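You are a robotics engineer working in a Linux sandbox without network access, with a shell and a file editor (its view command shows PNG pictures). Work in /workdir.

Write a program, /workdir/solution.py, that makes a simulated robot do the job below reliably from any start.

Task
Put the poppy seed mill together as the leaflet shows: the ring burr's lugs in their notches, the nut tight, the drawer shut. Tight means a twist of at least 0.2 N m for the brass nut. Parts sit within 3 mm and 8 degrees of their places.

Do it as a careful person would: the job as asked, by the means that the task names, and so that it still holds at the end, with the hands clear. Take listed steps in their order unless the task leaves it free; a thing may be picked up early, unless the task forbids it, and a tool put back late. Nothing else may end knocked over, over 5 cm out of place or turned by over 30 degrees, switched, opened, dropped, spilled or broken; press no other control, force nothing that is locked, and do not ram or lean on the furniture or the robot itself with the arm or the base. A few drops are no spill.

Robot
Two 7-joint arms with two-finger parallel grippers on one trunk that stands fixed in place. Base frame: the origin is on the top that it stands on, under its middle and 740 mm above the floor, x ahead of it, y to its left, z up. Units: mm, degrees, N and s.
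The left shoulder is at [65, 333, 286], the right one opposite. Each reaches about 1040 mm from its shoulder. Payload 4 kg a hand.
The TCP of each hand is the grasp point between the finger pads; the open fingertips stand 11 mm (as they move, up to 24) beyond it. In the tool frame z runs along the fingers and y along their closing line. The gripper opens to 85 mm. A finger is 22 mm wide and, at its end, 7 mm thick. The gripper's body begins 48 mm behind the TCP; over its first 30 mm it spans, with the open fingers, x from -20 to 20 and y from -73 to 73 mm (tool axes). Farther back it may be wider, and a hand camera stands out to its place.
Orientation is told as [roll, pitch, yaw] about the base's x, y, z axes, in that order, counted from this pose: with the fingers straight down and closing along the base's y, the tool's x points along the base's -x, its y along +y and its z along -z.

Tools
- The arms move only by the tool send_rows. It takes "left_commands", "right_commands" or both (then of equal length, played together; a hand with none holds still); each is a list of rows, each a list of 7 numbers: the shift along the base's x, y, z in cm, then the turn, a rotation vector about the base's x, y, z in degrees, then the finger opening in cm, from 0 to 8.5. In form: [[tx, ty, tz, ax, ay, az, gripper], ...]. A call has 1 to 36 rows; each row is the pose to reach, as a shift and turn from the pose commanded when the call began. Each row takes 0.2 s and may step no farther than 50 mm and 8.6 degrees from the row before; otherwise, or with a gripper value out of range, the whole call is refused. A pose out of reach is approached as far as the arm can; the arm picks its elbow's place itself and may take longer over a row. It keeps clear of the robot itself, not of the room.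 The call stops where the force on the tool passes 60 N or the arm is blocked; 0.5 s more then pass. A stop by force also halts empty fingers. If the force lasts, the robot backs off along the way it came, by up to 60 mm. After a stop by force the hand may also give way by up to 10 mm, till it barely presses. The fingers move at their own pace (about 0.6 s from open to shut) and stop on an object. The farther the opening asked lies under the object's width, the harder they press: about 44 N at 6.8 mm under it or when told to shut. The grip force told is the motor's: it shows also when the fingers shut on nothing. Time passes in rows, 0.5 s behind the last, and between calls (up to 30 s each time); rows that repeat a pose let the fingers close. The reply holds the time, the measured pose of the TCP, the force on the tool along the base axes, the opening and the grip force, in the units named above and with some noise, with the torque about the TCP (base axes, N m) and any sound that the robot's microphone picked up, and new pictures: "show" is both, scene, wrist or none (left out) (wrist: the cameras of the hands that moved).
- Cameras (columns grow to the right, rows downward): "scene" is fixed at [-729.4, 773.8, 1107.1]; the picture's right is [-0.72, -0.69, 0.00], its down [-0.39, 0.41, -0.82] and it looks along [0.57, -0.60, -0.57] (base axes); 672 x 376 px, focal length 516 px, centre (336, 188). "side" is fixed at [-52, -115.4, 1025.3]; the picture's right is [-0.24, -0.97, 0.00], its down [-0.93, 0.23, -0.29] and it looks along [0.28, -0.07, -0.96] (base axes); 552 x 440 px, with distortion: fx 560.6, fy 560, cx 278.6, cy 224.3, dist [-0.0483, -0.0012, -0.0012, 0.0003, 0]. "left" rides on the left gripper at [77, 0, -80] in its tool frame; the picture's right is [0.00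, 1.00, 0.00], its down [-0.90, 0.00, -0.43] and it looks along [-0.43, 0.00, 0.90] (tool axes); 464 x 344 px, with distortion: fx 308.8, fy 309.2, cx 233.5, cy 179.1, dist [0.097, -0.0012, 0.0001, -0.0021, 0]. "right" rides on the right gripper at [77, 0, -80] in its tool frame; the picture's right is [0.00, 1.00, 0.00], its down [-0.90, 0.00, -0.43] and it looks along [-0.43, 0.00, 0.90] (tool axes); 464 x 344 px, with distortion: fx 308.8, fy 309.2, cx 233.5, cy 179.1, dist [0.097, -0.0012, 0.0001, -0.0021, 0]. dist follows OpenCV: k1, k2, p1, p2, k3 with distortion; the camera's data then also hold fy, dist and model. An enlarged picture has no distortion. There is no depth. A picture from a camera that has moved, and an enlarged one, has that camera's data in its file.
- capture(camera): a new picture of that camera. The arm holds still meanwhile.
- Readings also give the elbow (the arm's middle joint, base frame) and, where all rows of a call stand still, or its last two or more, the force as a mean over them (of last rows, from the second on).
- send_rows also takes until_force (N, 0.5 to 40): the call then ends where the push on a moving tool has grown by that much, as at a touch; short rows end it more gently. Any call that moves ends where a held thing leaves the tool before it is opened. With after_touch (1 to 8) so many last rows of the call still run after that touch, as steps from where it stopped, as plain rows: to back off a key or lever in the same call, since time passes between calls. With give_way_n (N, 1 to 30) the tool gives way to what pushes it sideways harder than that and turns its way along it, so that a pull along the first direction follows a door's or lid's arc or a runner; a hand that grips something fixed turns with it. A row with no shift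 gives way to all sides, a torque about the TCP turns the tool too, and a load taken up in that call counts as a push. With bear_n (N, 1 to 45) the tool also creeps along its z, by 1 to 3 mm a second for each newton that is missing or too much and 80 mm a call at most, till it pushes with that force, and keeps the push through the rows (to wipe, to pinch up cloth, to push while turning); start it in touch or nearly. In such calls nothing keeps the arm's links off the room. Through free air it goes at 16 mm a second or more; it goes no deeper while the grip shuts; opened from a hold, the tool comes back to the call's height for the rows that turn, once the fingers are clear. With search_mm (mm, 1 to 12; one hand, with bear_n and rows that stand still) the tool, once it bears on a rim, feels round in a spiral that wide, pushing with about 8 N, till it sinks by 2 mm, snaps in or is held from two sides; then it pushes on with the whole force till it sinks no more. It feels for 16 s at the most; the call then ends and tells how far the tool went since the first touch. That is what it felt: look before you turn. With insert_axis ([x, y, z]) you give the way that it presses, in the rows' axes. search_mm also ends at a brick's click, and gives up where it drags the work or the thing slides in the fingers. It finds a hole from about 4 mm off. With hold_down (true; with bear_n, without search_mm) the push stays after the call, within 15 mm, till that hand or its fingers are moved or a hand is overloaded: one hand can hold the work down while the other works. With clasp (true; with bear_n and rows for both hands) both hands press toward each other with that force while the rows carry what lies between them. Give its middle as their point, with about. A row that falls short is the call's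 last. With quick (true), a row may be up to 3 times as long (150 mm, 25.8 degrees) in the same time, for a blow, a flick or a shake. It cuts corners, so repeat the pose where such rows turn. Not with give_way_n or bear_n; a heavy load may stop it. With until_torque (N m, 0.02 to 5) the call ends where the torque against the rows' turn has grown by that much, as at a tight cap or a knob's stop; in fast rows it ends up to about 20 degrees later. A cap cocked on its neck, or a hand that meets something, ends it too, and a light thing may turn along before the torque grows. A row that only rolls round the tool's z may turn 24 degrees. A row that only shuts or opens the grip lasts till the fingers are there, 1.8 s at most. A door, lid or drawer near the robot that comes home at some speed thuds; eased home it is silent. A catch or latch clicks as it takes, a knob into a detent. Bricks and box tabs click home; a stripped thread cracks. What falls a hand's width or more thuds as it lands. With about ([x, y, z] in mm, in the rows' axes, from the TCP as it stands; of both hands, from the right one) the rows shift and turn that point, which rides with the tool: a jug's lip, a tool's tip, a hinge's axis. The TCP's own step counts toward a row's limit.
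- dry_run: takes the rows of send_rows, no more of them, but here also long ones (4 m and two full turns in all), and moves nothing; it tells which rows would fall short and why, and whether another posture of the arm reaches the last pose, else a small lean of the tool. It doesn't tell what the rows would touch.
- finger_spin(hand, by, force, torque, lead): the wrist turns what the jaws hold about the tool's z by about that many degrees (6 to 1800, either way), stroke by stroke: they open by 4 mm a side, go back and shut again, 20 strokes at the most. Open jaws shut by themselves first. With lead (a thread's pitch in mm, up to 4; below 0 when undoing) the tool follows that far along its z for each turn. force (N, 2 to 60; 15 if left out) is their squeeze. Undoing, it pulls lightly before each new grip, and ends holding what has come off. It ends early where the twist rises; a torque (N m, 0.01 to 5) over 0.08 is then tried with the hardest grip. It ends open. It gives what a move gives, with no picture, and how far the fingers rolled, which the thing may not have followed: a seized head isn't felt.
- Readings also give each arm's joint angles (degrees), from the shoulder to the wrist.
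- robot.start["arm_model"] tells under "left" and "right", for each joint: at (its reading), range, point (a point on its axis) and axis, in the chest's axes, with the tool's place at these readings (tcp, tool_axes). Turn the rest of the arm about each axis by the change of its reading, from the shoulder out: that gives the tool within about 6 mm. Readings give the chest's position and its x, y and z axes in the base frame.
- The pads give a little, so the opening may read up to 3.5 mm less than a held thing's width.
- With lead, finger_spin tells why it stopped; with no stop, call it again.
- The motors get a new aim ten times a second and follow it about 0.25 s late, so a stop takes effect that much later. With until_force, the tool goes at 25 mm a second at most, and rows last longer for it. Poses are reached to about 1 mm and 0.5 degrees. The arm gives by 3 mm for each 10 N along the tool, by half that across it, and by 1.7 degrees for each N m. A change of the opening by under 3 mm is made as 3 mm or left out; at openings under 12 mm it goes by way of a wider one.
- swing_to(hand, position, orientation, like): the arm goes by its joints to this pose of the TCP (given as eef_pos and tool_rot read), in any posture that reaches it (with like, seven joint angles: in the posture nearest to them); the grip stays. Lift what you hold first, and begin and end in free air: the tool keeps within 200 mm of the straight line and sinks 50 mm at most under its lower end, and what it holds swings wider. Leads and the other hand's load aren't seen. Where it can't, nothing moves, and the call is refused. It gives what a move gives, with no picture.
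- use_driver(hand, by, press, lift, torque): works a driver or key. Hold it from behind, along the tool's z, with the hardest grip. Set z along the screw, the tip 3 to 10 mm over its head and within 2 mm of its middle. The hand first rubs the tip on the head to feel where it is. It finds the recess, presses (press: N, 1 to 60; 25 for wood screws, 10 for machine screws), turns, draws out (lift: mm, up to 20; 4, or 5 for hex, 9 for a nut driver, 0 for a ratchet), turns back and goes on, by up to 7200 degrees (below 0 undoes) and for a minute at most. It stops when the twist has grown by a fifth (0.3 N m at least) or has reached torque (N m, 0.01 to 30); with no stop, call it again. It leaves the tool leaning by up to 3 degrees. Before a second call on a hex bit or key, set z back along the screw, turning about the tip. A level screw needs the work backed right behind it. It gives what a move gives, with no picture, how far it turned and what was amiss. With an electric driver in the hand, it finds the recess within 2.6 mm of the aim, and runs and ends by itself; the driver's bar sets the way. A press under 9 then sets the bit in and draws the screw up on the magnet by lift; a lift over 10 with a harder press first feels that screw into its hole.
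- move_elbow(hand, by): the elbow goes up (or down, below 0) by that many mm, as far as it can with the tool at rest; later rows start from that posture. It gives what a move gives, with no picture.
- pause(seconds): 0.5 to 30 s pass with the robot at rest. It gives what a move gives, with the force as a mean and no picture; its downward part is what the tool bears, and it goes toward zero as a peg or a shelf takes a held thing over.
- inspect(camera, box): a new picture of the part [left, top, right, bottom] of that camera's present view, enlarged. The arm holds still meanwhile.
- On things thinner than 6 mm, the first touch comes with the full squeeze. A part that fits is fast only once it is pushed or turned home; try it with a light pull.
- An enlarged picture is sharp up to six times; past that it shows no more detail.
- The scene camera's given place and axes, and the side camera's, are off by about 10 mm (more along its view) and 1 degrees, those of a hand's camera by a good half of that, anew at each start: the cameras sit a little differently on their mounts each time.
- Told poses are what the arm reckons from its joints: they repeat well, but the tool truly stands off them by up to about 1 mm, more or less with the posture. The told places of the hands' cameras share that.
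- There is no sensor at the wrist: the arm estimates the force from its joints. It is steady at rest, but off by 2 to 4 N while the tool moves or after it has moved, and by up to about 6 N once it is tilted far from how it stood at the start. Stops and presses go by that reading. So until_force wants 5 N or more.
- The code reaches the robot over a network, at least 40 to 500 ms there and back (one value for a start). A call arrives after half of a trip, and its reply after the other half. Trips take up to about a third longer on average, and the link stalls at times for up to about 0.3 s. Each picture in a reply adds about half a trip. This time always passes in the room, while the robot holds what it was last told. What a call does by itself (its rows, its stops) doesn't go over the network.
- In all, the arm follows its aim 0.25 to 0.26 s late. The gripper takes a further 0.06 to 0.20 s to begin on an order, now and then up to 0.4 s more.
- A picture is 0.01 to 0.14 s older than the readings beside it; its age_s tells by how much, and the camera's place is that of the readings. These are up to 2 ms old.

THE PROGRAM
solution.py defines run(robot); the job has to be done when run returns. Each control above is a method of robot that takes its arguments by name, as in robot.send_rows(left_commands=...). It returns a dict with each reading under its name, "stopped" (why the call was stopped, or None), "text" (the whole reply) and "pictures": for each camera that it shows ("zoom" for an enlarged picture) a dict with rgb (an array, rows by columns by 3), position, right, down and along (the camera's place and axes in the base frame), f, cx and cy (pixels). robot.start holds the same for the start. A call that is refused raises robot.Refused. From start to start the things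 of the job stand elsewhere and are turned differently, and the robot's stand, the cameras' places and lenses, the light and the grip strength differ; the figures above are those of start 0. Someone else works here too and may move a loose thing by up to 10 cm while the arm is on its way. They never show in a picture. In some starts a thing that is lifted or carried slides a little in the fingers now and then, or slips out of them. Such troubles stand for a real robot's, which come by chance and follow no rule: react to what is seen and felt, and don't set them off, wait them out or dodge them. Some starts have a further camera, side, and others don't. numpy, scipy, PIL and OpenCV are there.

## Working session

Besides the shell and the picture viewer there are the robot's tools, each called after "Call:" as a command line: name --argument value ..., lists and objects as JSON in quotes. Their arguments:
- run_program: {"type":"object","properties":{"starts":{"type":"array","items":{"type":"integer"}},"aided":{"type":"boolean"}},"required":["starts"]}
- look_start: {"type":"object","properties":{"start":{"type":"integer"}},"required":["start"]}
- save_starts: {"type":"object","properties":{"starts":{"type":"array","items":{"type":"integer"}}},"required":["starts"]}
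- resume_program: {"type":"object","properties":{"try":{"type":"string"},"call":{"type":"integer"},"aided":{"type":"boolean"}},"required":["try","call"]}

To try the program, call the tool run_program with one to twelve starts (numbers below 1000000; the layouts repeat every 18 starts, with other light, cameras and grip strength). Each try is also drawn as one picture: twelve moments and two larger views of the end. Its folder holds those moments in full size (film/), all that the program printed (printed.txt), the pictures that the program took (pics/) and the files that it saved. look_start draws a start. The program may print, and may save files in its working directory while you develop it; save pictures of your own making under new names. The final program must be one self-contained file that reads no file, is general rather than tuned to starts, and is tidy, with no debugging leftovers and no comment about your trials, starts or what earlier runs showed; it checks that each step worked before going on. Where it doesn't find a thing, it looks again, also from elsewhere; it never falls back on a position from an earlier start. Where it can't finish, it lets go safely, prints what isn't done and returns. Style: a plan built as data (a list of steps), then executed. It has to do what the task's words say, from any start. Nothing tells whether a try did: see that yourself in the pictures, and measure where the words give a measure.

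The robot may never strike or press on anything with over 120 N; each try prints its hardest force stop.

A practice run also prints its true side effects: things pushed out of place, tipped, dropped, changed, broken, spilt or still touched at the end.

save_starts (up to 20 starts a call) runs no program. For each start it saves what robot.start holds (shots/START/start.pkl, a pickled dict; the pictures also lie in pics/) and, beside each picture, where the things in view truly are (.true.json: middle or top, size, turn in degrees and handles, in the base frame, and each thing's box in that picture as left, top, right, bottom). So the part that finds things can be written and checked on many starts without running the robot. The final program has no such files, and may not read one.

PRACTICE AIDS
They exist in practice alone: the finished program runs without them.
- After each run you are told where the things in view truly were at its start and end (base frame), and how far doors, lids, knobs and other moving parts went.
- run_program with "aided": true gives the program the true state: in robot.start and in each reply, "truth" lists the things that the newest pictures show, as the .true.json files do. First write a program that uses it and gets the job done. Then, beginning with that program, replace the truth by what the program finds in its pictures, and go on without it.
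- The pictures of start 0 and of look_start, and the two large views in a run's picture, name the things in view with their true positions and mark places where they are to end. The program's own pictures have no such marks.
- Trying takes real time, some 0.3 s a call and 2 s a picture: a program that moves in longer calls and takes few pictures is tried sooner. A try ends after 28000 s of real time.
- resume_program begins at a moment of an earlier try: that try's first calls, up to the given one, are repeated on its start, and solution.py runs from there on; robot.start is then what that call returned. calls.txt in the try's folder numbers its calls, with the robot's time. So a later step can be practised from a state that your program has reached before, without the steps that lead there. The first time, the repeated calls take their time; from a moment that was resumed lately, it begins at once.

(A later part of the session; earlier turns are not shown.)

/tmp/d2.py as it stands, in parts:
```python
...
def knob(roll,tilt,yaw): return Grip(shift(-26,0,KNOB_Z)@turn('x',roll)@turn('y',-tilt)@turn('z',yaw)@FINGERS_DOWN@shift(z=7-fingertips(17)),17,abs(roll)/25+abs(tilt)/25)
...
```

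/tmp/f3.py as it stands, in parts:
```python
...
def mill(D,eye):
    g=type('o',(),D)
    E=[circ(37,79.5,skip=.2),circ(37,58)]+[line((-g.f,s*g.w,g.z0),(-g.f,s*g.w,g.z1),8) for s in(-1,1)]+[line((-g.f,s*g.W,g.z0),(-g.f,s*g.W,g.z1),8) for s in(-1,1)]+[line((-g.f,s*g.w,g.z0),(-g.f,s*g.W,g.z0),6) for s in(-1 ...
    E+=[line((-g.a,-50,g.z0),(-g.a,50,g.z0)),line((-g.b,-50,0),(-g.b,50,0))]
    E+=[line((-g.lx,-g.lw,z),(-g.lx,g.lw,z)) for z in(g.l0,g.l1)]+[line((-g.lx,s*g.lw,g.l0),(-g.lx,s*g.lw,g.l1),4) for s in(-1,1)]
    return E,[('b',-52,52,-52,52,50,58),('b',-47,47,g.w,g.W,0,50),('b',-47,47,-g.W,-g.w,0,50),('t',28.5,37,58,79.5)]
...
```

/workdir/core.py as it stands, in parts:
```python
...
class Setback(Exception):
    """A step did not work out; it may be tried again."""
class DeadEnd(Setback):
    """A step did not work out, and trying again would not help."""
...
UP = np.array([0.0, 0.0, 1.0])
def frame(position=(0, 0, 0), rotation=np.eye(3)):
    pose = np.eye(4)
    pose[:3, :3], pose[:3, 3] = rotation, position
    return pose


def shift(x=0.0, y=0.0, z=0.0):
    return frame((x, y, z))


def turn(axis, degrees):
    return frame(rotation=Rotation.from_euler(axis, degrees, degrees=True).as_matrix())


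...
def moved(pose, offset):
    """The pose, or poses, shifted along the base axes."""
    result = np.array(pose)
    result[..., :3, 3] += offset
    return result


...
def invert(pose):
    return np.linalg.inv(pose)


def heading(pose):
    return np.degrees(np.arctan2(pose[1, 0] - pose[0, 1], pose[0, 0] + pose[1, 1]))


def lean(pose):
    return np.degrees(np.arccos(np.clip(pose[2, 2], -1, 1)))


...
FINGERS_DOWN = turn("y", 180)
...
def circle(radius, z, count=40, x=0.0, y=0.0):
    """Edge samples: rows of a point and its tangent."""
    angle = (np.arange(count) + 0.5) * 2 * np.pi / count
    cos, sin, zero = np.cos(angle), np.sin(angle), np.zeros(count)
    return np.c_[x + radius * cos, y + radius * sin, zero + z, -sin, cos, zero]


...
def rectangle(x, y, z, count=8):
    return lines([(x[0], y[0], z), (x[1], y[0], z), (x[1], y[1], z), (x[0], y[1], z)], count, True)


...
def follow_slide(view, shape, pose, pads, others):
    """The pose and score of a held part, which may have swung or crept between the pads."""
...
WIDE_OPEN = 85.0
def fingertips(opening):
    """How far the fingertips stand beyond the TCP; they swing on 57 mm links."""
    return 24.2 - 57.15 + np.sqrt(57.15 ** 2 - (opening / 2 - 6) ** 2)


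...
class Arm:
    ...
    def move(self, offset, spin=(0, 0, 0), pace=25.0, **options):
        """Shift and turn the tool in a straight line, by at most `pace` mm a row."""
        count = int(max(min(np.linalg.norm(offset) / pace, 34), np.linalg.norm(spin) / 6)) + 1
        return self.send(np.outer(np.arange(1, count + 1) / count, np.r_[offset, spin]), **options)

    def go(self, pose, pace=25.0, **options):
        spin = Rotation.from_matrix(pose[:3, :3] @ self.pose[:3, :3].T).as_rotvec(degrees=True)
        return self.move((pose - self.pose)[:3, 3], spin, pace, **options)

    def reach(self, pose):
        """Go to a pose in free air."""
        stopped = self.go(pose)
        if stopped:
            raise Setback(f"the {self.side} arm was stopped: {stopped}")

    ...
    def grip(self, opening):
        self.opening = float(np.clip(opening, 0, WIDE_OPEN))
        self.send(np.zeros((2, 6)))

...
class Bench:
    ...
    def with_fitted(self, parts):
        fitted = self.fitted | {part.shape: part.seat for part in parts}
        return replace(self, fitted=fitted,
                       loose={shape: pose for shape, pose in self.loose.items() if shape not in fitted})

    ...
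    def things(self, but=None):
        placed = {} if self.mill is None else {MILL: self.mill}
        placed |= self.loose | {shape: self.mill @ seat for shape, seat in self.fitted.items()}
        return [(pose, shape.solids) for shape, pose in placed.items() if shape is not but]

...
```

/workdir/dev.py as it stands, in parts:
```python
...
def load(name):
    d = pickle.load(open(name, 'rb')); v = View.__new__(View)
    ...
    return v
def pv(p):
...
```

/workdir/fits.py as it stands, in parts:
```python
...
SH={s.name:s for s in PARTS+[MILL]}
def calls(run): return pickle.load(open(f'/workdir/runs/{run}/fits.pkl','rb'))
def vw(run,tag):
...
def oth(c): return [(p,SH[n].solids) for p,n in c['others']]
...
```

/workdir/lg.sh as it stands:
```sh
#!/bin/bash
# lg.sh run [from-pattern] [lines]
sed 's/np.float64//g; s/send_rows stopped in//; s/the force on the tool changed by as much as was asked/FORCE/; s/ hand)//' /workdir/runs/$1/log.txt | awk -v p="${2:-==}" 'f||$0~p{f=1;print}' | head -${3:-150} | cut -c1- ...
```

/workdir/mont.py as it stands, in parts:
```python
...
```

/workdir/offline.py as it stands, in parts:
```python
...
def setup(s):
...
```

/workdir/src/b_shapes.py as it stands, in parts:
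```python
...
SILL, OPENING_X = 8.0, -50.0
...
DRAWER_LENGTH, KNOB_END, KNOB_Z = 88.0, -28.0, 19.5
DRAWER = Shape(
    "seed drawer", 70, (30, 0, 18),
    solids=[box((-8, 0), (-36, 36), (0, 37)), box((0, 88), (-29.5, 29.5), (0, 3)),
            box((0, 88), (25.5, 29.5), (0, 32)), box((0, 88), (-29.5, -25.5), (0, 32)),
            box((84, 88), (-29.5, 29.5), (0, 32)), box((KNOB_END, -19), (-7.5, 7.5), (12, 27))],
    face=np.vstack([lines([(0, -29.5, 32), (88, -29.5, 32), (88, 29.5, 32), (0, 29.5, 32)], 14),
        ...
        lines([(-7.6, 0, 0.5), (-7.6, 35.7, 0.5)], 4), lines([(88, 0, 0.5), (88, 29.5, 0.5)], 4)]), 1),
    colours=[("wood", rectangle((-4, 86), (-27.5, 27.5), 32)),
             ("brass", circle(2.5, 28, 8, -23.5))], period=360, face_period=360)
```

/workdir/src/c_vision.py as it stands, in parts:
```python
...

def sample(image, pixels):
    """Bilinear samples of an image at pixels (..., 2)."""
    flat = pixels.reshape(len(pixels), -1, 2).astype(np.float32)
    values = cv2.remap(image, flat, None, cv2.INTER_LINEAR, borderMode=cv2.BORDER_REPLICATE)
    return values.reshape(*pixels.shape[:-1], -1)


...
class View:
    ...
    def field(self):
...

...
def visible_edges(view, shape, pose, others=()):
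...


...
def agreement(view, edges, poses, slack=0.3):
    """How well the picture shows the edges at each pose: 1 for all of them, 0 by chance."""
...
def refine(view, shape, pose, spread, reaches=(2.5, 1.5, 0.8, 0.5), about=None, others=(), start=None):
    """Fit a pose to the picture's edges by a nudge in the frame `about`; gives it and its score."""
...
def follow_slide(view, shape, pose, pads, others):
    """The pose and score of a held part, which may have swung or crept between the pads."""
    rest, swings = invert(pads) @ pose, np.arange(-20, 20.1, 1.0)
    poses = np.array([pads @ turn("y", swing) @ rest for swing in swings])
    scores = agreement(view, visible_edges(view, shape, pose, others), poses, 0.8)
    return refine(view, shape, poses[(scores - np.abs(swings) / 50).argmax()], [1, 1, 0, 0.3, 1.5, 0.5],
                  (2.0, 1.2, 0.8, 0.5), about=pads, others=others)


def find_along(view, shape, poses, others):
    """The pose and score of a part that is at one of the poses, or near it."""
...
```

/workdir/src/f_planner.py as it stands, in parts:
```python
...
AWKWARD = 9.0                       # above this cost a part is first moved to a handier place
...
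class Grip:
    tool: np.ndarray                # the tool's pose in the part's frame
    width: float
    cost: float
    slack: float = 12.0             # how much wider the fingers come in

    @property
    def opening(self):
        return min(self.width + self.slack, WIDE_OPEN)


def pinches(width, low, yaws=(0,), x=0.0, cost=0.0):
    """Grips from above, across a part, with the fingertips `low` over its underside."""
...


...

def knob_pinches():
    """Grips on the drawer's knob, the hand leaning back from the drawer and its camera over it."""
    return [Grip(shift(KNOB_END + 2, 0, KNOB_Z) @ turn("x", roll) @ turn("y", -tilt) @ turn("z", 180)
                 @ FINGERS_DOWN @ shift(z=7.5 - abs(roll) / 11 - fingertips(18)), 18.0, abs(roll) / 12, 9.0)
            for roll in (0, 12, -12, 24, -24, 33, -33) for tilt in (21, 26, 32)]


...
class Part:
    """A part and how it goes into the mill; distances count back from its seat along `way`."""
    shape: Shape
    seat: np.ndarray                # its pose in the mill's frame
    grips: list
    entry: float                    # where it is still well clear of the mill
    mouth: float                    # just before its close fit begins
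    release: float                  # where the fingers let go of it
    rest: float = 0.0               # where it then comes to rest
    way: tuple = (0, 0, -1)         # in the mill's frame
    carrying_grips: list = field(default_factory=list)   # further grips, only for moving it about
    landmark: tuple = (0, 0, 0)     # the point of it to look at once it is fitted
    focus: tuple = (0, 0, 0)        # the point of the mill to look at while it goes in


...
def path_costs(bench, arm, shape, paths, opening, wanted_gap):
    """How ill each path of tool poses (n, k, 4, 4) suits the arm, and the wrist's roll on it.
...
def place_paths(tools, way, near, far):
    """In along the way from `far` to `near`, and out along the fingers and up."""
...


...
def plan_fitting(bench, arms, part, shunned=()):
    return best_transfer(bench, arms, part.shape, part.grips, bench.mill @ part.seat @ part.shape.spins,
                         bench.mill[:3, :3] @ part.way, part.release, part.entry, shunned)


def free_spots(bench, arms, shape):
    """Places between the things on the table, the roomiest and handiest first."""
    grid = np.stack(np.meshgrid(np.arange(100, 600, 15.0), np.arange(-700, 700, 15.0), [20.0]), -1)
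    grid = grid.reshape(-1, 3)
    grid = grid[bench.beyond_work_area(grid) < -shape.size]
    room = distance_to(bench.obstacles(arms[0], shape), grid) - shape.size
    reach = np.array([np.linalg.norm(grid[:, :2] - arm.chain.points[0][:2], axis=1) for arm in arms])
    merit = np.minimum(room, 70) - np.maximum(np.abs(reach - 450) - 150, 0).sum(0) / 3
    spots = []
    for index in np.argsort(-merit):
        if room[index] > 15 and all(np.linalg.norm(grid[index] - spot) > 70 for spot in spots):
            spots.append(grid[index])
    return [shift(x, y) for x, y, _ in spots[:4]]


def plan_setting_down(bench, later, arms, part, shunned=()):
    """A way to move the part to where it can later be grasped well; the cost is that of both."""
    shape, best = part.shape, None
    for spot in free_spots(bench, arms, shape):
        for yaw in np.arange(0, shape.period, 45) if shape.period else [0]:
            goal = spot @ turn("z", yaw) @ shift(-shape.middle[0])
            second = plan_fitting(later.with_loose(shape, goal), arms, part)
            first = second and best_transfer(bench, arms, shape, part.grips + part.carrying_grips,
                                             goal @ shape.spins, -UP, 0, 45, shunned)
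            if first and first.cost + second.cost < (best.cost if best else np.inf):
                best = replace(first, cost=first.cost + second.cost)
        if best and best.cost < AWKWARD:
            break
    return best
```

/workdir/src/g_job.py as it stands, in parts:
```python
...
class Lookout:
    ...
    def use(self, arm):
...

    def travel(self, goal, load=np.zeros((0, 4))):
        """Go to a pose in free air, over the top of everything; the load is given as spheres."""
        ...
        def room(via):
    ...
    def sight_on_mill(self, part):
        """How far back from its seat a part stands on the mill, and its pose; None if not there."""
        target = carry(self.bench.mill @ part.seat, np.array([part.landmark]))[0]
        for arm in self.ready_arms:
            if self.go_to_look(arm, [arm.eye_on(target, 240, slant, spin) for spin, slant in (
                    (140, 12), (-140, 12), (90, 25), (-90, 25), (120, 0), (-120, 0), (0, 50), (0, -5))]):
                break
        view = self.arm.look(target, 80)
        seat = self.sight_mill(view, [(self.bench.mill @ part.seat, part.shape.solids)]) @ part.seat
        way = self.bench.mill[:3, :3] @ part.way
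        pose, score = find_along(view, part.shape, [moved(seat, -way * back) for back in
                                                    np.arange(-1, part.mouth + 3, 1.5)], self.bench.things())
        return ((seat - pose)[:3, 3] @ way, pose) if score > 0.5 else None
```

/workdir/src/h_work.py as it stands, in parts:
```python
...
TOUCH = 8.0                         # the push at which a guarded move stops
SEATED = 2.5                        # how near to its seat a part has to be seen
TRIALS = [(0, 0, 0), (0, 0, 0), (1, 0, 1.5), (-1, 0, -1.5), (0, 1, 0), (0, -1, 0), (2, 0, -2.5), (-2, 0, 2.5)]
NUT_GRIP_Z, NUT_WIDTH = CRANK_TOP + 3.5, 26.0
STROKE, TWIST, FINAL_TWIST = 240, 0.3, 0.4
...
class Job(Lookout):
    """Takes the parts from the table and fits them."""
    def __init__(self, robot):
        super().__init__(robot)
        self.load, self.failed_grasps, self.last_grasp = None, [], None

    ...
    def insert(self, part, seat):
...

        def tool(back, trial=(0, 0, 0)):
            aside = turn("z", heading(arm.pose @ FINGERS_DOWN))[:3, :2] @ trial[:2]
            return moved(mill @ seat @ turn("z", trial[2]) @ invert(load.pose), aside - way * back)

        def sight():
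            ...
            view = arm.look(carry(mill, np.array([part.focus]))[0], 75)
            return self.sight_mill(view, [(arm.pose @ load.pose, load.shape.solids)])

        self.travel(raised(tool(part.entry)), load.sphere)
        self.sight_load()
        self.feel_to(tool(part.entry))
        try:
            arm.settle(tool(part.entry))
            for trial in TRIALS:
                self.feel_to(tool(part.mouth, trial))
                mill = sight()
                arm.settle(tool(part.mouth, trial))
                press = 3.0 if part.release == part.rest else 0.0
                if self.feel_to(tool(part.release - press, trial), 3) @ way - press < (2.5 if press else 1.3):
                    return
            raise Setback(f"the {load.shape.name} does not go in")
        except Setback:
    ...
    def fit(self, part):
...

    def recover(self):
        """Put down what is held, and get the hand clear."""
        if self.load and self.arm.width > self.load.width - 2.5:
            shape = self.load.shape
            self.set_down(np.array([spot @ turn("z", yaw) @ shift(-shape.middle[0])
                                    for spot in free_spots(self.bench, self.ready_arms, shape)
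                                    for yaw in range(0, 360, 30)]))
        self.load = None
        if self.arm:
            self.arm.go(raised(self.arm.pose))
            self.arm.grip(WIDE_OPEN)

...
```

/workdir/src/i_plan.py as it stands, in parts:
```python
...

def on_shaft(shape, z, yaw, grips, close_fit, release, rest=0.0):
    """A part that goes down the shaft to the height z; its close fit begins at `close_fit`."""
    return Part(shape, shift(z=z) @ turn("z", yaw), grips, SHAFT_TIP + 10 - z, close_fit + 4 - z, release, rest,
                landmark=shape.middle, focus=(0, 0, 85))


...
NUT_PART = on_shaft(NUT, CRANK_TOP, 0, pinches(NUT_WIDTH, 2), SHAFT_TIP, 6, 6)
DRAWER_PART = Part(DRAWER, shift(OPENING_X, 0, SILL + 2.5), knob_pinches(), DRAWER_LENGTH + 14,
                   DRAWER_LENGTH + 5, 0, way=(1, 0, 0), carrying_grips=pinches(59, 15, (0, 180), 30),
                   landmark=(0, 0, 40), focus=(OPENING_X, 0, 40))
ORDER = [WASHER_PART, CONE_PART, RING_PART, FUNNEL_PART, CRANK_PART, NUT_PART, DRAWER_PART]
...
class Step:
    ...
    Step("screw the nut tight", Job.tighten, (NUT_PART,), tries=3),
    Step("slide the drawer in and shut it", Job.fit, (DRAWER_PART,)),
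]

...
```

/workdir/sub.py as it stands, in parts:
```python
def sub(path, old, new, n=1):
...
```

View /workdir/v/a.png

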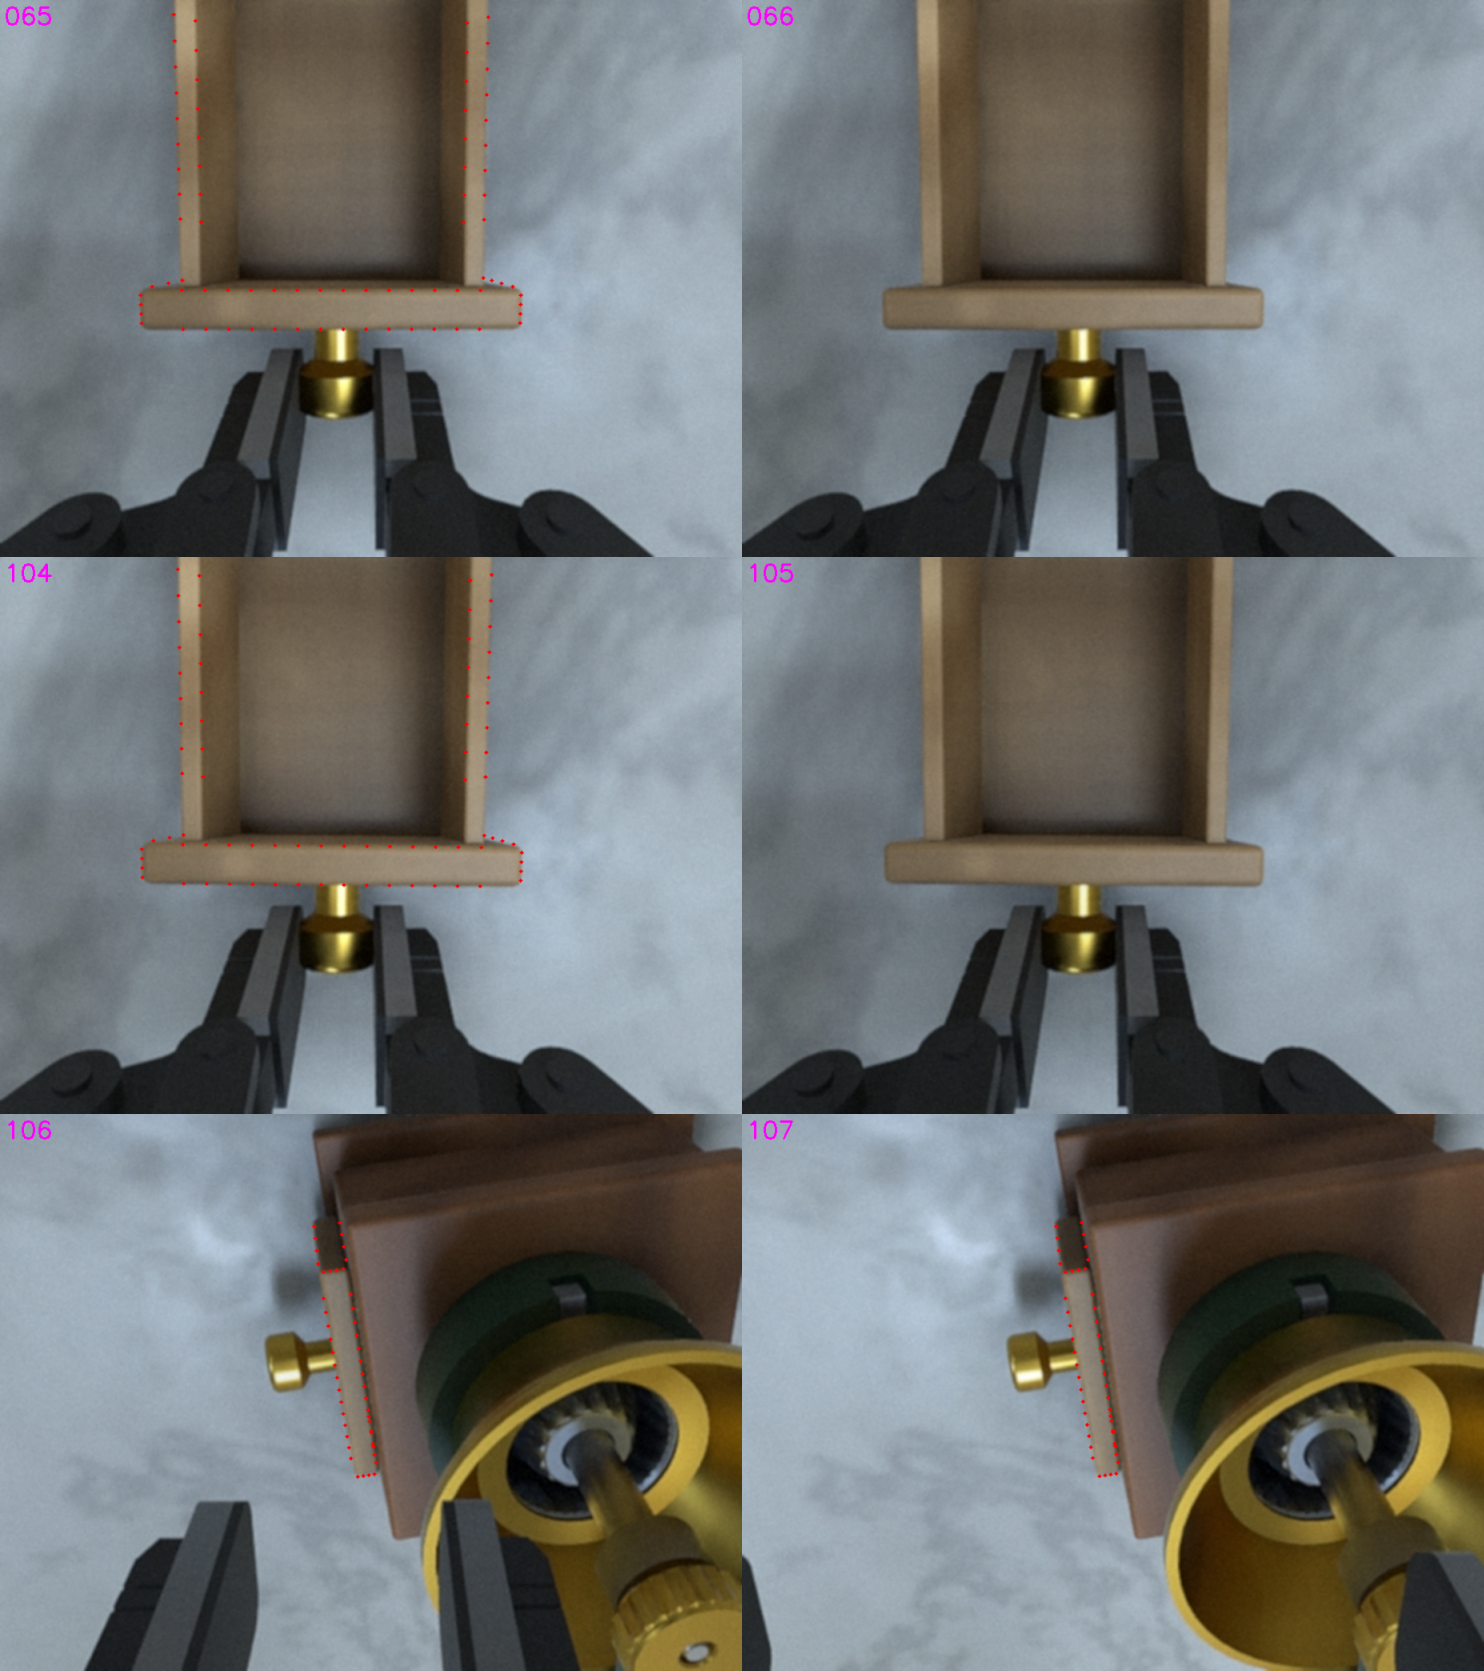

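```bash
cd /workdir; for s in 113 114 117; do echo; ./lg.sh 027_start$s "slide the drawer" 400 | grep -v "^  detect\|^  mill\|^    #.*FORCE" | head -24 | cut -c1-150; done; python3 -c "
import json,glob
f=sorted(glob.glob('shots/7/pics/*scene.true.json'))[0]; d=json.load(open(f)); print([x for x in (d['things'] if isinstance(d,dict) else d) if 'drawer' in x['name']])"
```

```text
== #373 t776 slide the drawer in and shut it cpu 83
take #373 t776 seed drawer right cost 4.8 lean 31
  taken #383 t807 w 17.6 32.9 in hand [1.2, -0.6, -0.2, 0.3, 0.0, -0.4]
  slide 064_r seed drawer [0.1, 0.3, 0.0, -0.0, 0.8, 0.1] 0.84 w 17.6
  feel #388 t822 left [0.0, 0.2, -0.0] part [-151.9, -0.1, 10.6, 0.0, -0.1, 0.2] F [-0.2, 1.9, -0.2]
  feel #392 t826 left [0.1, 0.0, 0.5] part [-143.2, -0.3, 10.0, -0.0, -0.0, -0.4] F [-0.3, 1.9, -0.5]
  slide 065_r seed drawer [-0.7, 0.2, -0.0, 0.0, 0.6, -0.1] 0.89 w 17.6
  feel #396 t835 left [3.1, 0.0, 0.1] part [-50.3, -0.1, 10.2, -0.2, 0.3, 0.0] F [-7.7, -0.5, -2.0]
  along 067_r seed drawer [-52.4, -0.3, 10.8, -0.0, -1.2, 0.2] 0.0
!! #402 t853 slide the drawer in and shut it: the seed drawer is not on its seat
  along 068_r seed drawer [-52.0, -0.6, 10.2, 0.1, -1.1, 0.4] 0.0
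!! #495 t1034 slide the drawer in and shut it: the seed drawer is not in sight
!! #497 t1041 Not done: slide the drawer in and shut it.
end #498 t1044 cpu 153

== #405 t871 slide the drawer in and shut it cpu 113
take #405 t871 seed drawer right cost 11.6 lean 35
  taken #416 t903 w 58.1 36.1 in hand [-0.8, -1.5, -0.6, 0.3, -0.1, 0.9]
  feel #421 t914 left [-0.3, 0.4, -4.0] part [-206.4, -35.5, 0.0, 0.0, 0.0, -45.0] F [-0.9, -1.0, 1.4]
set down #423 t916 1
take #423 t916 seed drawer left cost 5.0 lean 31
  taken #438 t947 w 17.5 36.1 in hand [-0.9, -0.7, 0.2, 0.0, 0.3, 0.4]
  slide 074_l seed drawer [0.5, -0.2, -0.0, -0.2, 0.5, 0.1] 0.84 w 17.5
  feel #443 t963 left [-0.6, -0.0, -0.1] part [-151.2, -0.0, 10.8, -0.0, -0.3, -0.0] F [0.4, 0.2, 2.3]
  feel #447 t967 left [0.3, 0.1, -0.1] part [-143.4, 0.2, 10.5, 0.2, 0.3, 0.3] F [-1.6, -0.2, 1.1]
  slide 075_l seed drawer [0.2, 0.2, -0.0, -0.1, 0.3, 0.1] 0.85 w 17.5
!! #453 t974 slide the drawer in and shut it: the seed drawer slipped out of the fingers
    #454  row 3 (left: the held thing left the tool; the commanded pose is now the measured one
  along 077_l seed drawer [-106.2, -1.3, 10.5, 1.9, -0.9, 1.6] 0.8
take #459 t983 seed drawer left cost 5.1 lean 31
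!! #470 t1003 slide the drawer in and shut it: the fingers shut on something else than the seed drawer
take #472 t1007 seed drawer left cost 7.1 lean 31
!! #482 t1021 slide the drawer in and shut it: the fingers shut on something else than the seed drawer
take #484 t1025 seed drawer left cost 9.1 lean 31
!! #492 t1038 slide the drawer in and shut it: the fingers shut on something else than the seed drawer
take #494 t1042 seed drawer left cost 11.1 lean 31
!! #504 t1056 slide the drawer in and shut it: the fingers shut on something else than the seed drawer
take #506 t1060 seed drawer left cost 13.1 lean 31
!! #516 t1074 slide the drawer in and shut it: the fingers shut on something else than the seed drawer

== #475 t918 slide the drawer in and shut it cpu 93
take #475 t918 seed drawer left cost 6.9 lean 24
  taken #487 t953 w 17.6 28.7 in hand [-0.2, -0.1, -0.6, 0.0, -0.2, 0.5]
    #488  row 5 (left: the held thing left the tool; the commanded pose is now the measured one
!! #488 t954 slide the drawer in and shut it: the left arm was stopped: stopped in row 5 (left: the held thing left the tool; the commanded pose is no
  along 086_l seed drawer [-54.4, -0.3, 10.6, -0.0, -0.5, 0.1] 0.0
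take #499 t982 seed drawer left cost 2.3 lean 24
  taken #511 t1018 w 17.6 28.1 in hand [-0.0, -0.9, -0.2, 0.2, 0.1, 0.5]
  slide 091_l seed drawer [-0.4, -1.1, 0.0, -0.0, -1.7, 0.1] 0.83 w 17.6
  feel #516 t1042 left [-0.1, 0.3, 0.1] part [-151.9, -0.4, 10.4, 0.1, -0.1, -0.2] F [-0.3, 1.2, 0.8]
  feel #520 t1047 left [-0.6, 0.9, 0.9] part [-142.3, -1.2, 9.7, -0.3, -0.2, -0.1] F [-0.1, 0.9, 0.0]
  slide 092_l seed drawer [-1.0, -0.4, 0.0, -0.1, -4.6, 0.2] 0.79 w 17.6
  feel #526 t1053 left [91.2, -0.1, 0.2] part [-138.4, -0.3, 10.0, -0.1, 0.5, -0.4] F [-1.2, -0.2, -0.6]
  feel #527 t1054 left [-0.9, -0.5, -0.7] part [-141.9, 0.8, 11.4, 0.1, -0.3, 0.3] F [0.7, -0.2, -1.9]
  slide 094_l seed drawer [-1.5, -0.5, 0.0, 0.0, -3.3, -0.2] 0.81 w 17.6
  feel #533 t1060 left [91.7, -0.0, 0.1] part [-139.2, -0.3, 9.9, -0.2, 0.8, -0.1] F [-1.5, 0.0, -0.9]
  feel #534 t1061 left [0.4, -0.3, 0.1] part [-144.1, 0.5, 10.6, 0.3, -0.4, 1.5] F [0.9, -0.3, -1.9]
  slide 096_l seed drawer [-0.0, 0.2, 0.0, 0.0, 0.3, -0.1] 0.6 w 17.6
  feel #540 t1067 left [87.0, 0.0, 0.3] part [-135.0, -0.2, 10.2, -0.2, -0.0, 1.6] F [-0.9, 0.7, -1.6]
  feel #541 t1068 left [0.9, -0.2, 0.0] part [-143.0, 0.2, 10.4, -0.2, 0.2, -1.3] F [0.9, 1.0, 0.3]
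  slide 098_l seed drawer [-0.4, -0.1, -0.0, -0.0, -0.6, -0.0] 0.35 w 17.6
!! #543 t1070 slide the drawer in and shut it: the seed drawer has slid in the fingers
  feel #548 t1090 left [-0.2, 0.4, -3.4] part [-173.6, 13.9, -0.7, -0.1, 0.1, -150.3] F [1.4, -0.7, 1.5]
set down #550 t1093 36
[{'name': 'seed drawer', 'centre': [207.0, -33.0, 19.0], 'size': [72.0, 116.0, 37.0], 'yaw': 138.0, 'tilt': 0, 'foot_top_z': [0.0, 37.0], 'box': [280, 277, 336, 320]}]
```

```bash
cd /workdir; cat > t1.py <<'E'
from fits import *
for run in ['027_start109','027_start113','027_start114','027_start117']:
    C=calls(run); tags={c['view'][:3] for c in C}; last=None
    for c in C:
        if c['fn']!='follow_slide': continue
        t=int(c['view'][:3]); v=vw(run,c['view']); pose,pads=c['args']
        inhand=invert(v.fingers[0][0])@pose
        if last is None or not np.allclose(inhand,last,atol=1e-3):
            v0=vw(run,'%03d'%(t-1)); T=v0.fingers[0][0]@invert(v.fingers[0][0])
            r=follow_slide(v0,SH[c['shape']],T@pose,T@pads,oth(c))
            f=lambda r,pose,pads: np.round(pv(invert(pads) @ r[0] @ invert(pose) @ pads),1).tolist()
            print(run[-3:],c['shape'][:12].ljust(12),'table',f(r,T@pose,T@pads),round(r[1],2),'air',f(c['result'],pose,pads),round(c['result'][1],2))
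        last=inhand
E
python3 t1.py; cat offline.py
```

```text
109 thrust washe table [0.1, 0.0, -0.0, -0.0, -1.4, -0.0] 0.86 air [0.1, 0.2, -0.0, 0.0, 3.1, 0.0] 0.71
109 cone burr    table [-0.0, -0.0, 0.0, 0.0, 0.3, 0.0] 0.79 air [0.1, -0.1, 0.0, 0.0, 0.5, 0.0] 0.73
109 ring burr    table [-0.0, -0.1, -0.0, 0.0, -1.1, -0.0] 0.77 air [-0.3, 0.4, -0.0, -0.0, -1.4, 0.2] 0.72
109 brass funnel table [-0.0, -0.1, 0.0, -0.1, 0.0, 0.0] 0.93 air [-0.0, 0.8, 0.0, -0.0, 0.1, 0.0] 0.85
109 crank        table [0.0, 0.0, 0.0, 0.0, -0.7, -0.0] 0.91 air [-0.3, 0.5, 0.0, -0.0, -0.3, 0.2] 0.83
109 brass nut    table [-0.0, -0.0, 0.0, 0.0, -0.1, -0.0] 0.9 air [0.5, 0.7, 0.0, -0.0, -0.0, 0.0] 0.94
109 seed drawer  table [0.6, -0.2, -0.0, 0.0, 1.3, -0.2] 0.9 air [0.5, -0.1, -0.0, 0.0, 1.1, -0.1] 0.91
109 seed drawer  table [0.6, -0.1, 0.0, 0.0, 1.5, -0.2] 0.9 air [0.5, 0.5, -0.0, 0.0, 1.4, -0.1] 0.91
109 seed drawer  table [0.6, -0.1, 0.0, 0.0, 1.3, -0.2] 0.91 air [0.2, 0.4, 0.0, 0.0, 0.5, -0.1] 0.92
113 thrust washe table [0.0, -0.0, 0.0, 0.0, -1.1, 0.0] 0.85 air [-0.7, -0.0, -0.0, 0.0, 2.2, -0.0] 0.68
113 cone burr    table [-0.2, 0.0, -0.0, -0.0, -0.1, -0.0] 0.78 air [0.5, 0.4, 0.0, 0.0, -1.6, 0.0] 0.72
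113 ring burr    table [-0.0, 0.0, -0.0, 0.0, -0.1, -0.0] 0.62 air [-0.1, 0.1, -0.0, 0.0, -0.8, 0.4] 0.74
113 brass funnel table [-0.0, -0.0, 0.0, -0.0, 0.1, -0.0] 0.89 air [0.1, 0.0, -0.0, -0.1, -0.0, 0.0] 0.81
113 crank        table [-0.0, 0.0, 0.0, -0.0, 0.0, -0.0] 0.91 air [-0.2, -0.5, -0.0, -0.0, -0.0, 0.1] 0.9
113 brass nut    table [0.0, 0.0, 0.0, -0.0, 0.2, -0.0] 0.95 air [-0.2, -0.2, 0.0, -0.0, 0.3, 0.0] 0.92
113 seed drawer  table [0.2, -0.1, 0.0, -0.0, 0.7, -0.1] 0.86 air [0.1, 0.3, 0.0, -0.0, 0.8, 0.1] 0.84
114 thrust washe table [-0.1, -0.1, 0.0, 0.0, 0.3, -0.0] 0.81 air [-0.0, 0.2, -0.0, -0.0, 0.7, 0.0] 0.83
114 cone burr    table [-0.0, 0.0, 0.0, -0.0, -0.1, 0.0] 0.85 air [0.6, 0.3, 0.0, 0.0, -0.4, -0.0] 0.86
114 ring burr    table [0.1, -0.0, 0.0, 0.0, 0.6, -0.1] 0.82 air [0.2, 0.1, 0.0, -0.0, 1.2, 0.1] 0.77
114 brass funnel table [-0.1, -0.2, 0.0, -0.2, 0.5, 0.1] 0.94 air [0.1, -0.2, 0.0, -0.0, -0.1, -0.0] 0.87
114 crank        table [-0.0, 0.0, -0.0, 0.0, 0.0, -0.0] 0.93 air [0.4, -0.2, -0.0, 0.0, -0.1, 0.1] 0.9
114 brass nut    table [-0.0, -0.0, -0.0, -0.0, -0.4, -0.0] 0.94 air [-0.0, 0.1, -0.0, -0.0, -0.4, -0.0] 0.89
114 seed drawer  table [0.2, -0.0, -0.0, -0.1, 0.6, 0.0] 0.85 air [0.5, -0.2, -0.0, -0.2, 0.5, 0.1] 0.84
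117 thrust washe table [0.0, -0.0, -0.0, 0.0, -1.1, -0.0] 0.88 air [-0.1, -0.3, 0.0, -0.0, 1.4, -0.0] 0.74
117 cone burr    table [-0.0, 0.0, -0.0, -0.0, -0.2, 0.0] 0.85 air [0.2, 0.4, -0.0, 0.0, -0.4, -0.0] 0.87
117 ring burr    table [0.1, -0.1, -0.0, 0.0, -0.3, 0.1] 0.84 air [-0.0, 0.3, 0.0, 0.0, -0.1, -0.0] 0.78
117 brass funnel table [0.1, 0.1, 0.0, 0.3, -0.3, 0.0] 0.93 air [-0.3, 0.1, -0.0, -0.2, -0.4, -0.0] 0.86
117 crank        table [-0.0, -0.0, 0.0, 0.0, -0.8, 0.0] 0.97 air [-1.0, 0.7, 0.0, -0.0, -0.3, 0.3] 0.89
117 brass nut    table [-0.0, -0.0, 0.0, 0.0, -0.4, -0.0] 0.97 air [-0.2, 0.3, 0.0, 0.0, 0.1, 0.0] 0.94
117 seed drawer  table [0.4, -0.1, 0.0, 0.0, 1.0, -0.1] 0.95 air [-0.4, -1.1, 0.0, -0.0, -1.7, 0.1] 0.83
117 seed drawer  table [0.4, 0.0, -0.0, -0.0, 0.9, 0.2] 0.94 air [0.3, -0.8, -0.0, -0.0, -0.1, 0.2] 0.95
import sys, glob, time
from dev import *
MILLS={0:(320,-145),3:(370,-195),4:(320,-145),6:(420,-345),11:(420,-445),13:(420,-245),14:(420,-195),17:(320,-145)}
class Fake:
    def __init__(s,st): s.start=st
def truth(s):
    th={}
    for f in glob.glob(f'/workdir/shots/{s}/pics/*.true.json'):
        for t in json.load(open(f))['things']:
            if t['name']!='leaflet' or abs(t['centre'][1]-MILLS.get(s,(420,-145))[1])<200: th[t['name']]=t
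    return th
def stand(T, sh):
    t = T[sh.name]; return shift(*t['centre'][:2]) @ turn('z', t['yaw'] + (90 if sh is DRAWER else 0)) @ shift(-sh.middle[0])
def setup(s):
    rb=Fake(pickle.load(open(f'/workdir/shots/{s}/start.pkl','rb'))); T=truth(s)
    arms=[Arm(rb,h) for h in ('right','left')]
    b=Bench(shift(*MILLS.get(s,(420,-145))), loose={p.shape:stand(T,p.shape) for p in ORDER}); b.mark_work_area()
    l=T.get('leaflet',dict(centre=[b.mill[0,3]+205,b.mill[1,3]],yaw=0)); b.easel=invert(b.mill)@shift(*l['centre'][:2])@turn('z',(l['yaw']+45)%90-45)@shift(-100)
    return b,arms,T
if __name__=='__main__':
  for s in map(int,sys.argv[2:]) if len(sys.argv)>2 else range(18):
    b,arms,T=setup(s); out=[]; t0=time.time()
    if sys.argv[1]=='r' or s in (6,11) and sys.argv[1]=='c': arms=arms[:1]
    for p in ORDER:
        t=plan_fitting(b,arms,p); d=lambda t: f'{t.arm.side[0]}{t.cost:.1f}/{180-lean(t.grip.tool):.0f}' if t else 'NONE'
        txt=d(t)
        if not t or t.cost>AWKWARD: txt+=' stage '+d(plan_setting_down(b,b,arms,p))
        out.append(p.shape.name.split()[-1 if p.shape not in (CONE,RING) else 0][:4]+' '+txt)
        del b.loose[p.shape]; b.fitted[p.shape]=p.seat
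    print(s,' | '.join(out),f'{time.time()-t0:.0f}s',flush=True)
```

```bash
cd /workdir; cat > e1.py <<'E'
from sub import sub
sub('b_shapes.py','''    colours=[("wood", rectangle((-4, 86), (-27.5, 27.5), 32)),
             ("brass", circle(2.5, 28, 8, -23.5))], period=360, face_period=360)''','''    colours=[("brass", circle(2.5, 28, 8, -23.5)),
             ("wood", rectangle((-4, 86), (-27.5, 27.5), 32))], period=360, face_period=360)''')
sub('c_vision.py','''    rest, swings = invert(pads) @ pose, np.arange(-20, 20.1, 1.0)
    poses = np.array([pads @ turn("y", swing) @ rest for swing in swings])
    scores = agreement(view, visible_edges(view, shape, pose, others), poses, 0.8)
    return refine(view, shape, poses[(scores - np.abs(swings) / 50).argmax()], [1, 1, 0, 0.3, 1.5, 0.5],
                  (2.0, 1.2, 0.8, 0.5), about=pads, others=others)
''','''    def fitted(start, swing_doubt):
        return refine(view, shape, start, [1, 1, 0, 0.3, swing_doubt, 0.5], (2.0, 1.2, 0.8, 0.5),
                      about=pads, others=others)

    rest, swings = invert(pads) @ pose, np.arange(-20, 20.1, 1.0)
    poses = np.array([pads @ turn("y", swing) @ rest for swing in swings])
    scores = agreement(view, visible_edges(view, shape, pose, others), poses, 0.8)
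    swung = fitted(poses[(scores - np.abs(swings) / 50).argmax()], 1.5)
    return swung if lean(invert(pose) @ swung[0]) > LEAST_SWING else fitted(pose, 0)
''')
sub('c_vision.py','''def sample(image, pixels):''','''LEAST_SWING = 2.0                   # a smaller swing in the fingers is within the error of one view


def sample(image, pixels):''')
sub('f_planner.py','''def knob_pinches():
    """Grips on the drawer's knob, the hand leaning back from the drawer and its camera over it."""
    return [Grip(shift(KNOB_END + 2, 0, KNOB_Z) @ turn("x", roll) @ turn("y", -tilt) @ turn("z", 180)
                 @ FINGERS_DOWN @ shift(z=7.5 - abs(roll) / 11 - fingertips(18)), 18.0, abs(roll) / 12, 9.0)
            for roll in (0, 12, -12, 24, -24, 33, -33) for tilt in (21, 26, 32)]
''','''def knob_touches():
    """Tool poses in the drawer's frame at which the tip of the shut fingers touches its knob."""
    return np.array([shift(KNOB_END, 0, KNOB_Z + 1) @ turn("x", roll) @ turn("y", -tilt) @ shift(-11)
                     @ turn("z", yaw) @ FINGERS_DOWN @ shift(z=-fingertips(0))
                     for roll in (0, 15, -15, 30, -30) for tilt in (12, 18, 24) for yaw in (0, 180)])
''')
sub('f_planner.py','''    cost: float
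    slack: float = 12.0             # how much wider the fingers come in

    @property
    def opening(self):
        return min(self.width + self.slack, WIDE_OPEN)''','''    cost: float

    @property
    def opening(self):
        return min(self.width + 12, WIDE_OPEN)''')
sub('f_planner.py','''    rest: float = 0.0               # where it then comes to rest
    way: tuple = (0, 0, -1)         # in the mill's frame
    carrying_grips: list = field(default_factory=list)   # further grips, only for moving it about
    landmark: tuple = (0, 0, 0)     # the point of it to look at once it is fitted
    focus: tuple = (0, 0, 0)        # the point of the mill to look at while it goes in
''','''    rest: float                     # where, at the farthest, it then has to stand
    trials: list                    # the offsets (x, y, z, turn) from its seat to try in turn
    landmark: tuple                 # the point of it to look at once it is fitted
    focus: tuple                    # the point of the mill to look at while it goes in
    way: tuple = (0, 0, -1)
    sags: tuple = (0,)              # the angles at which it may hang when it is part of the way in
''')
sub('f_planner.py','''part.grips + part.carrying_grips,
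                                             goal @ shape.spins,''','''part.grips,
                                             goal @ shape.spins,''')
sub('f_planner.py','''def free_spots(''','''def plan_pushing(bench, arms, part):
    """The arm and the tool's last pose for pushing the drawer shut; None if there is no room."""
    tools = bench.mill @ part.seat @ knob_touches()
    paths = place_paths(tools, bench.mill[:3, :3] @ part.way, 0, part.entry)
    costs = np.array([path_costs(bench, arm, part.shape, paths, 0, 14)[0] + (arm is not arms[0]) / 2
                      for arm in arms]) + np.abs(tools[:, :3, 1] @ UP) * 3
    arm, tool = np.unravel_index(costs.argmin(), costs.shape)
    return (arms[arm], invert(bench.mill) @ tools[tool]) if np.isfinite(costs.min()) else None


def free_spots(''')
sub('g_job.py','''        way = self.bench.mill[:3, :3] @ part.way
        pose, score = find_along(view, part.shape, [moved(seat, -way * back) for back in
                                                    np.arange(-1, part.mouth + 3, 1.5)], self.bench.things())
        return ((seat - pose)[:3, 3] @ way, pose) if score > 0.5 else None''','''        poses = [seat @ turn("y", -sag) @ frame(np.multiply(part.way, -back))
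                 for sag in part.sags for back in np.arange(-1, part.mouth, 1.5)]
        pose, score = find_along(view, part.shape, poses, self.bench.things(part.shape))
        return (-(invert(seat) @ pose)[:3, 3] @ part.way, pose) if score > 0.5 else None''')
sub('h_work.py','''TRIALS = [(0, 0, 0), (0, 0, 0), (1, 0, 1.5), (-1, 0, -1.5), (0, 1, 0), (0, -1, 0), (2, 0, -2.5), (-2, 0, 2.5)]
''','')
sub('h_work.py','''self.load, self.failed_grasps, self.last_grasp = None, [], None''','''self.load, self.failed_grasps = None, []''')
sub('h_work.py','''        def tool(back, trial=(0, 0, 0)):
            aside = turn("z", heading(arm.pose @ FINGERS_DOWN))[:3, :2] @ trial[:2]
            return moved(mill @ seat @ turn("z", trial[2]) @ invert(load.pose), aside - way * back)
''','''        def tool(back, trial=part.trials[0]):
            return moved(mill @ seat @ shift(*trial[:3]) @ turn("z", trial[3]) @ invert(load.pose), -way * back)
''')
sub('h_work.py','for trial in TRIALS:','for trial in part.trials:')
sub('h_work.py','''    def recover(self):''','''    def shut(self, part):
        """Push the drawer home by its knob. The fingers rise with it as it rights itself on the sill."""
        if part.shape not in self.bench.fitted:
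            self.fit(part)
        plan = plan_pushing(self.bench, self.ready_arms, part)
        if not plan:
            raise DeadEnd("there is no room to push the drawer")
        arm, tool = plan
        self.use(arm)
        way, home = self.bench.mill[:3, :3] @ part.way, self.bench.mill @ tool

        def at(back):
            return moved(home, -way * back - UP * min(back / 4, 11))

        arm.grip(0)
        self.travel(moved(at(part.entry), 50 * UP))
        for back, pace in ((part.entry, 5), (44, 5), (6, 4), (-4, 1.5)):
            if arm.go(at(back), pace, until_force=TOUCH):
                break
        arm.move(-15 * way)
        arm.reach(arm.pose @ shift(z=-35))
        arm.grip(WIDE_OPEN)
        found = self.sight_on_mill(part)
        if not found or found[0] > SHUT:
            del self.bench.fitted[part.shape]
            if found:
                self.bench.loose[part.shape] = found[1]
            raise Setback("the drawer is not shut")

    def recover(self):''')
sub('h_work.py','''SEATED = 2.5                        # how near to its seat a part has to be seen
''','''SEATED, SHUT = 2.5, 2.0             # how near to its seat a part, and the drawer, has to be seen
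''')
sub('i_plan.py','''                landmark=shape.middle, focus=(0, 0, 85))
''','''                SHAFT_TRIALS, landmark=shape.middle, focus=(0, 0, 85))
''')
sub('i_plan.py','''def on_shaft(''','''SHAFT_TRIALS = [(0, 0, 0, 0), (0, 0, 0, 0), (1, 0, 0, 1.5), (-1, 0, 0, -1.5), (0, 1, 0, 0), (0, -1, 0, 0),
                (2, 0, 0, -2.5), (-2, 0, 0, 2.5)]
DRAWER_TRIALS = [(0, aside, up, 0) for aside, up in
                 ((0, 3), (1.2, 3), (-1.2, 3), (0, 5.2), (0, 0.8), (2.3, 3.5), (-2.3, 3.5))]


def on_shaft(''')
sub('i_plan.py','''DRAWER_PART = Part(DRAWER, shift(OPENING_X, 0, SILL + 2.5), knob_pinches(), DRAWER_LENGTH + 14,
                   DRAWER_LENGTH + 5, 0, way=(1, 0, 0), carrying_grips=pinches(59, 15, (0, 180), 30),
                   landmark=(0, 0, 40), focus=(OPENING_X, 0, 40))''','''DRAWER_PART = Part(DRAWER, shift(OPENING_X, 0, SILL), pinches(59, 14, (0, 180), 24),
                   entry=DRAWER_LENGTH + 14, mouth=DRAWER_LENGTH + 4, release=64, rest=DRAWER_LENGTH,
                   trials=DRAWER_TRIALS, landmark=(-35, 0, 30), focus=(OPENING_X, 0, 40),
                   way=(1, 0, 0), sags=(0, 3.5, 7))''')
sub('i_plan.py','''    Step("slide the drawer in and shut it", Job.fit, (DRAWER_PART,)),
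''','''    Step("put the drawer in its opening", Job.fit, (DRAWER_PART,)),
    Step("push the drawer shut", Job.shut, (DRAWER_PART,), tries=5),
''')
E
python3 e1.py && ./b.sh && cat > t2.py <<'E'
from offline import *
for s in range(18):
    b,arms,T=setup(s); b=b.with_fitted(ORDER[:6]); p=DRAWER_PART
    d=lambda t: f'{t.arm.side[0]}{t.cost:.1f}/{pv(t.grip.tool@FINGERS_DOWN)[4:]}' if t else 'NONE'
    t=plan_fitting(b,arms,p); txt=d(t)
    if not t or t.cost>AWKWARD: txt+=' stage '+d(plan_setting_down(b,b,arms,p))
    q=plan_pushing(b.with_fitted(ORDER),arms,p)
    print(s,txt,'push',q and (q[0].side,pv(q[1]@FINGERS_DOWN)[3:]),flush=True)
E
python3 t2.py
```

```text
0 NONE stage r6.9/[-12.0, 0.0] push ('left', [0.0, -18.0, 0.0])
1 l1.4/[-12.0, 0.0] push ('left', [0.0, -18.0, 0.0])
2 l1.6/[-12.0, 0.0] push ('left', [0.0, -18.0, 0.0])
3 l2.0/[-12.0, 0.0] push ('left', [0.0, -12.0, 0.0])
4 NONE stage r1.6/[-0.0, 180.0] push ('left', [0.0, -18.0, 0.0])
5 l3.0/[12.0, 180.0] push ('left', [0.0, -18.0, 0.0])
6 NONE stage NONE push ('left', [31.26, 15.52, -170.77])
7 l1.8/[-12.0, 0.0] push ('left', [0.0, -18.0, 0.0])
8 l1.6/[-12.0, 0.0] push ('left', [0.0, -18.0, 0.0])
9 l2.6/[-12.0, 0.0] push ('left', [0.0, -18.0, 0.0])
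10 l1.4/[-12.0, 0.0] push ('left', [0.0, -18.0, 0.0])
11 NONE stage NONE push ('right', [30.55, -10.37, -6.07])
12 l2.0/[-12.0, 0.0] push ('left', [0.0, -18.0, 0.0])
13 NONE stage NONE push ('left', [-15.73, -17.37, 4.81])
14 l2.6/[12.0, 180.0] push ('left', [0.0, -18.0, 0.0])
15 l2.7/[12.0, 180.0] push ('left', [0.0, -18.0, 0.0])
16 l1.5/[-12.0, 0.0] push ('left', [0.0, -18.0, 0.0])
17 NONE stage NONE push ('left', [0.0, -18.0, 0.0])
```

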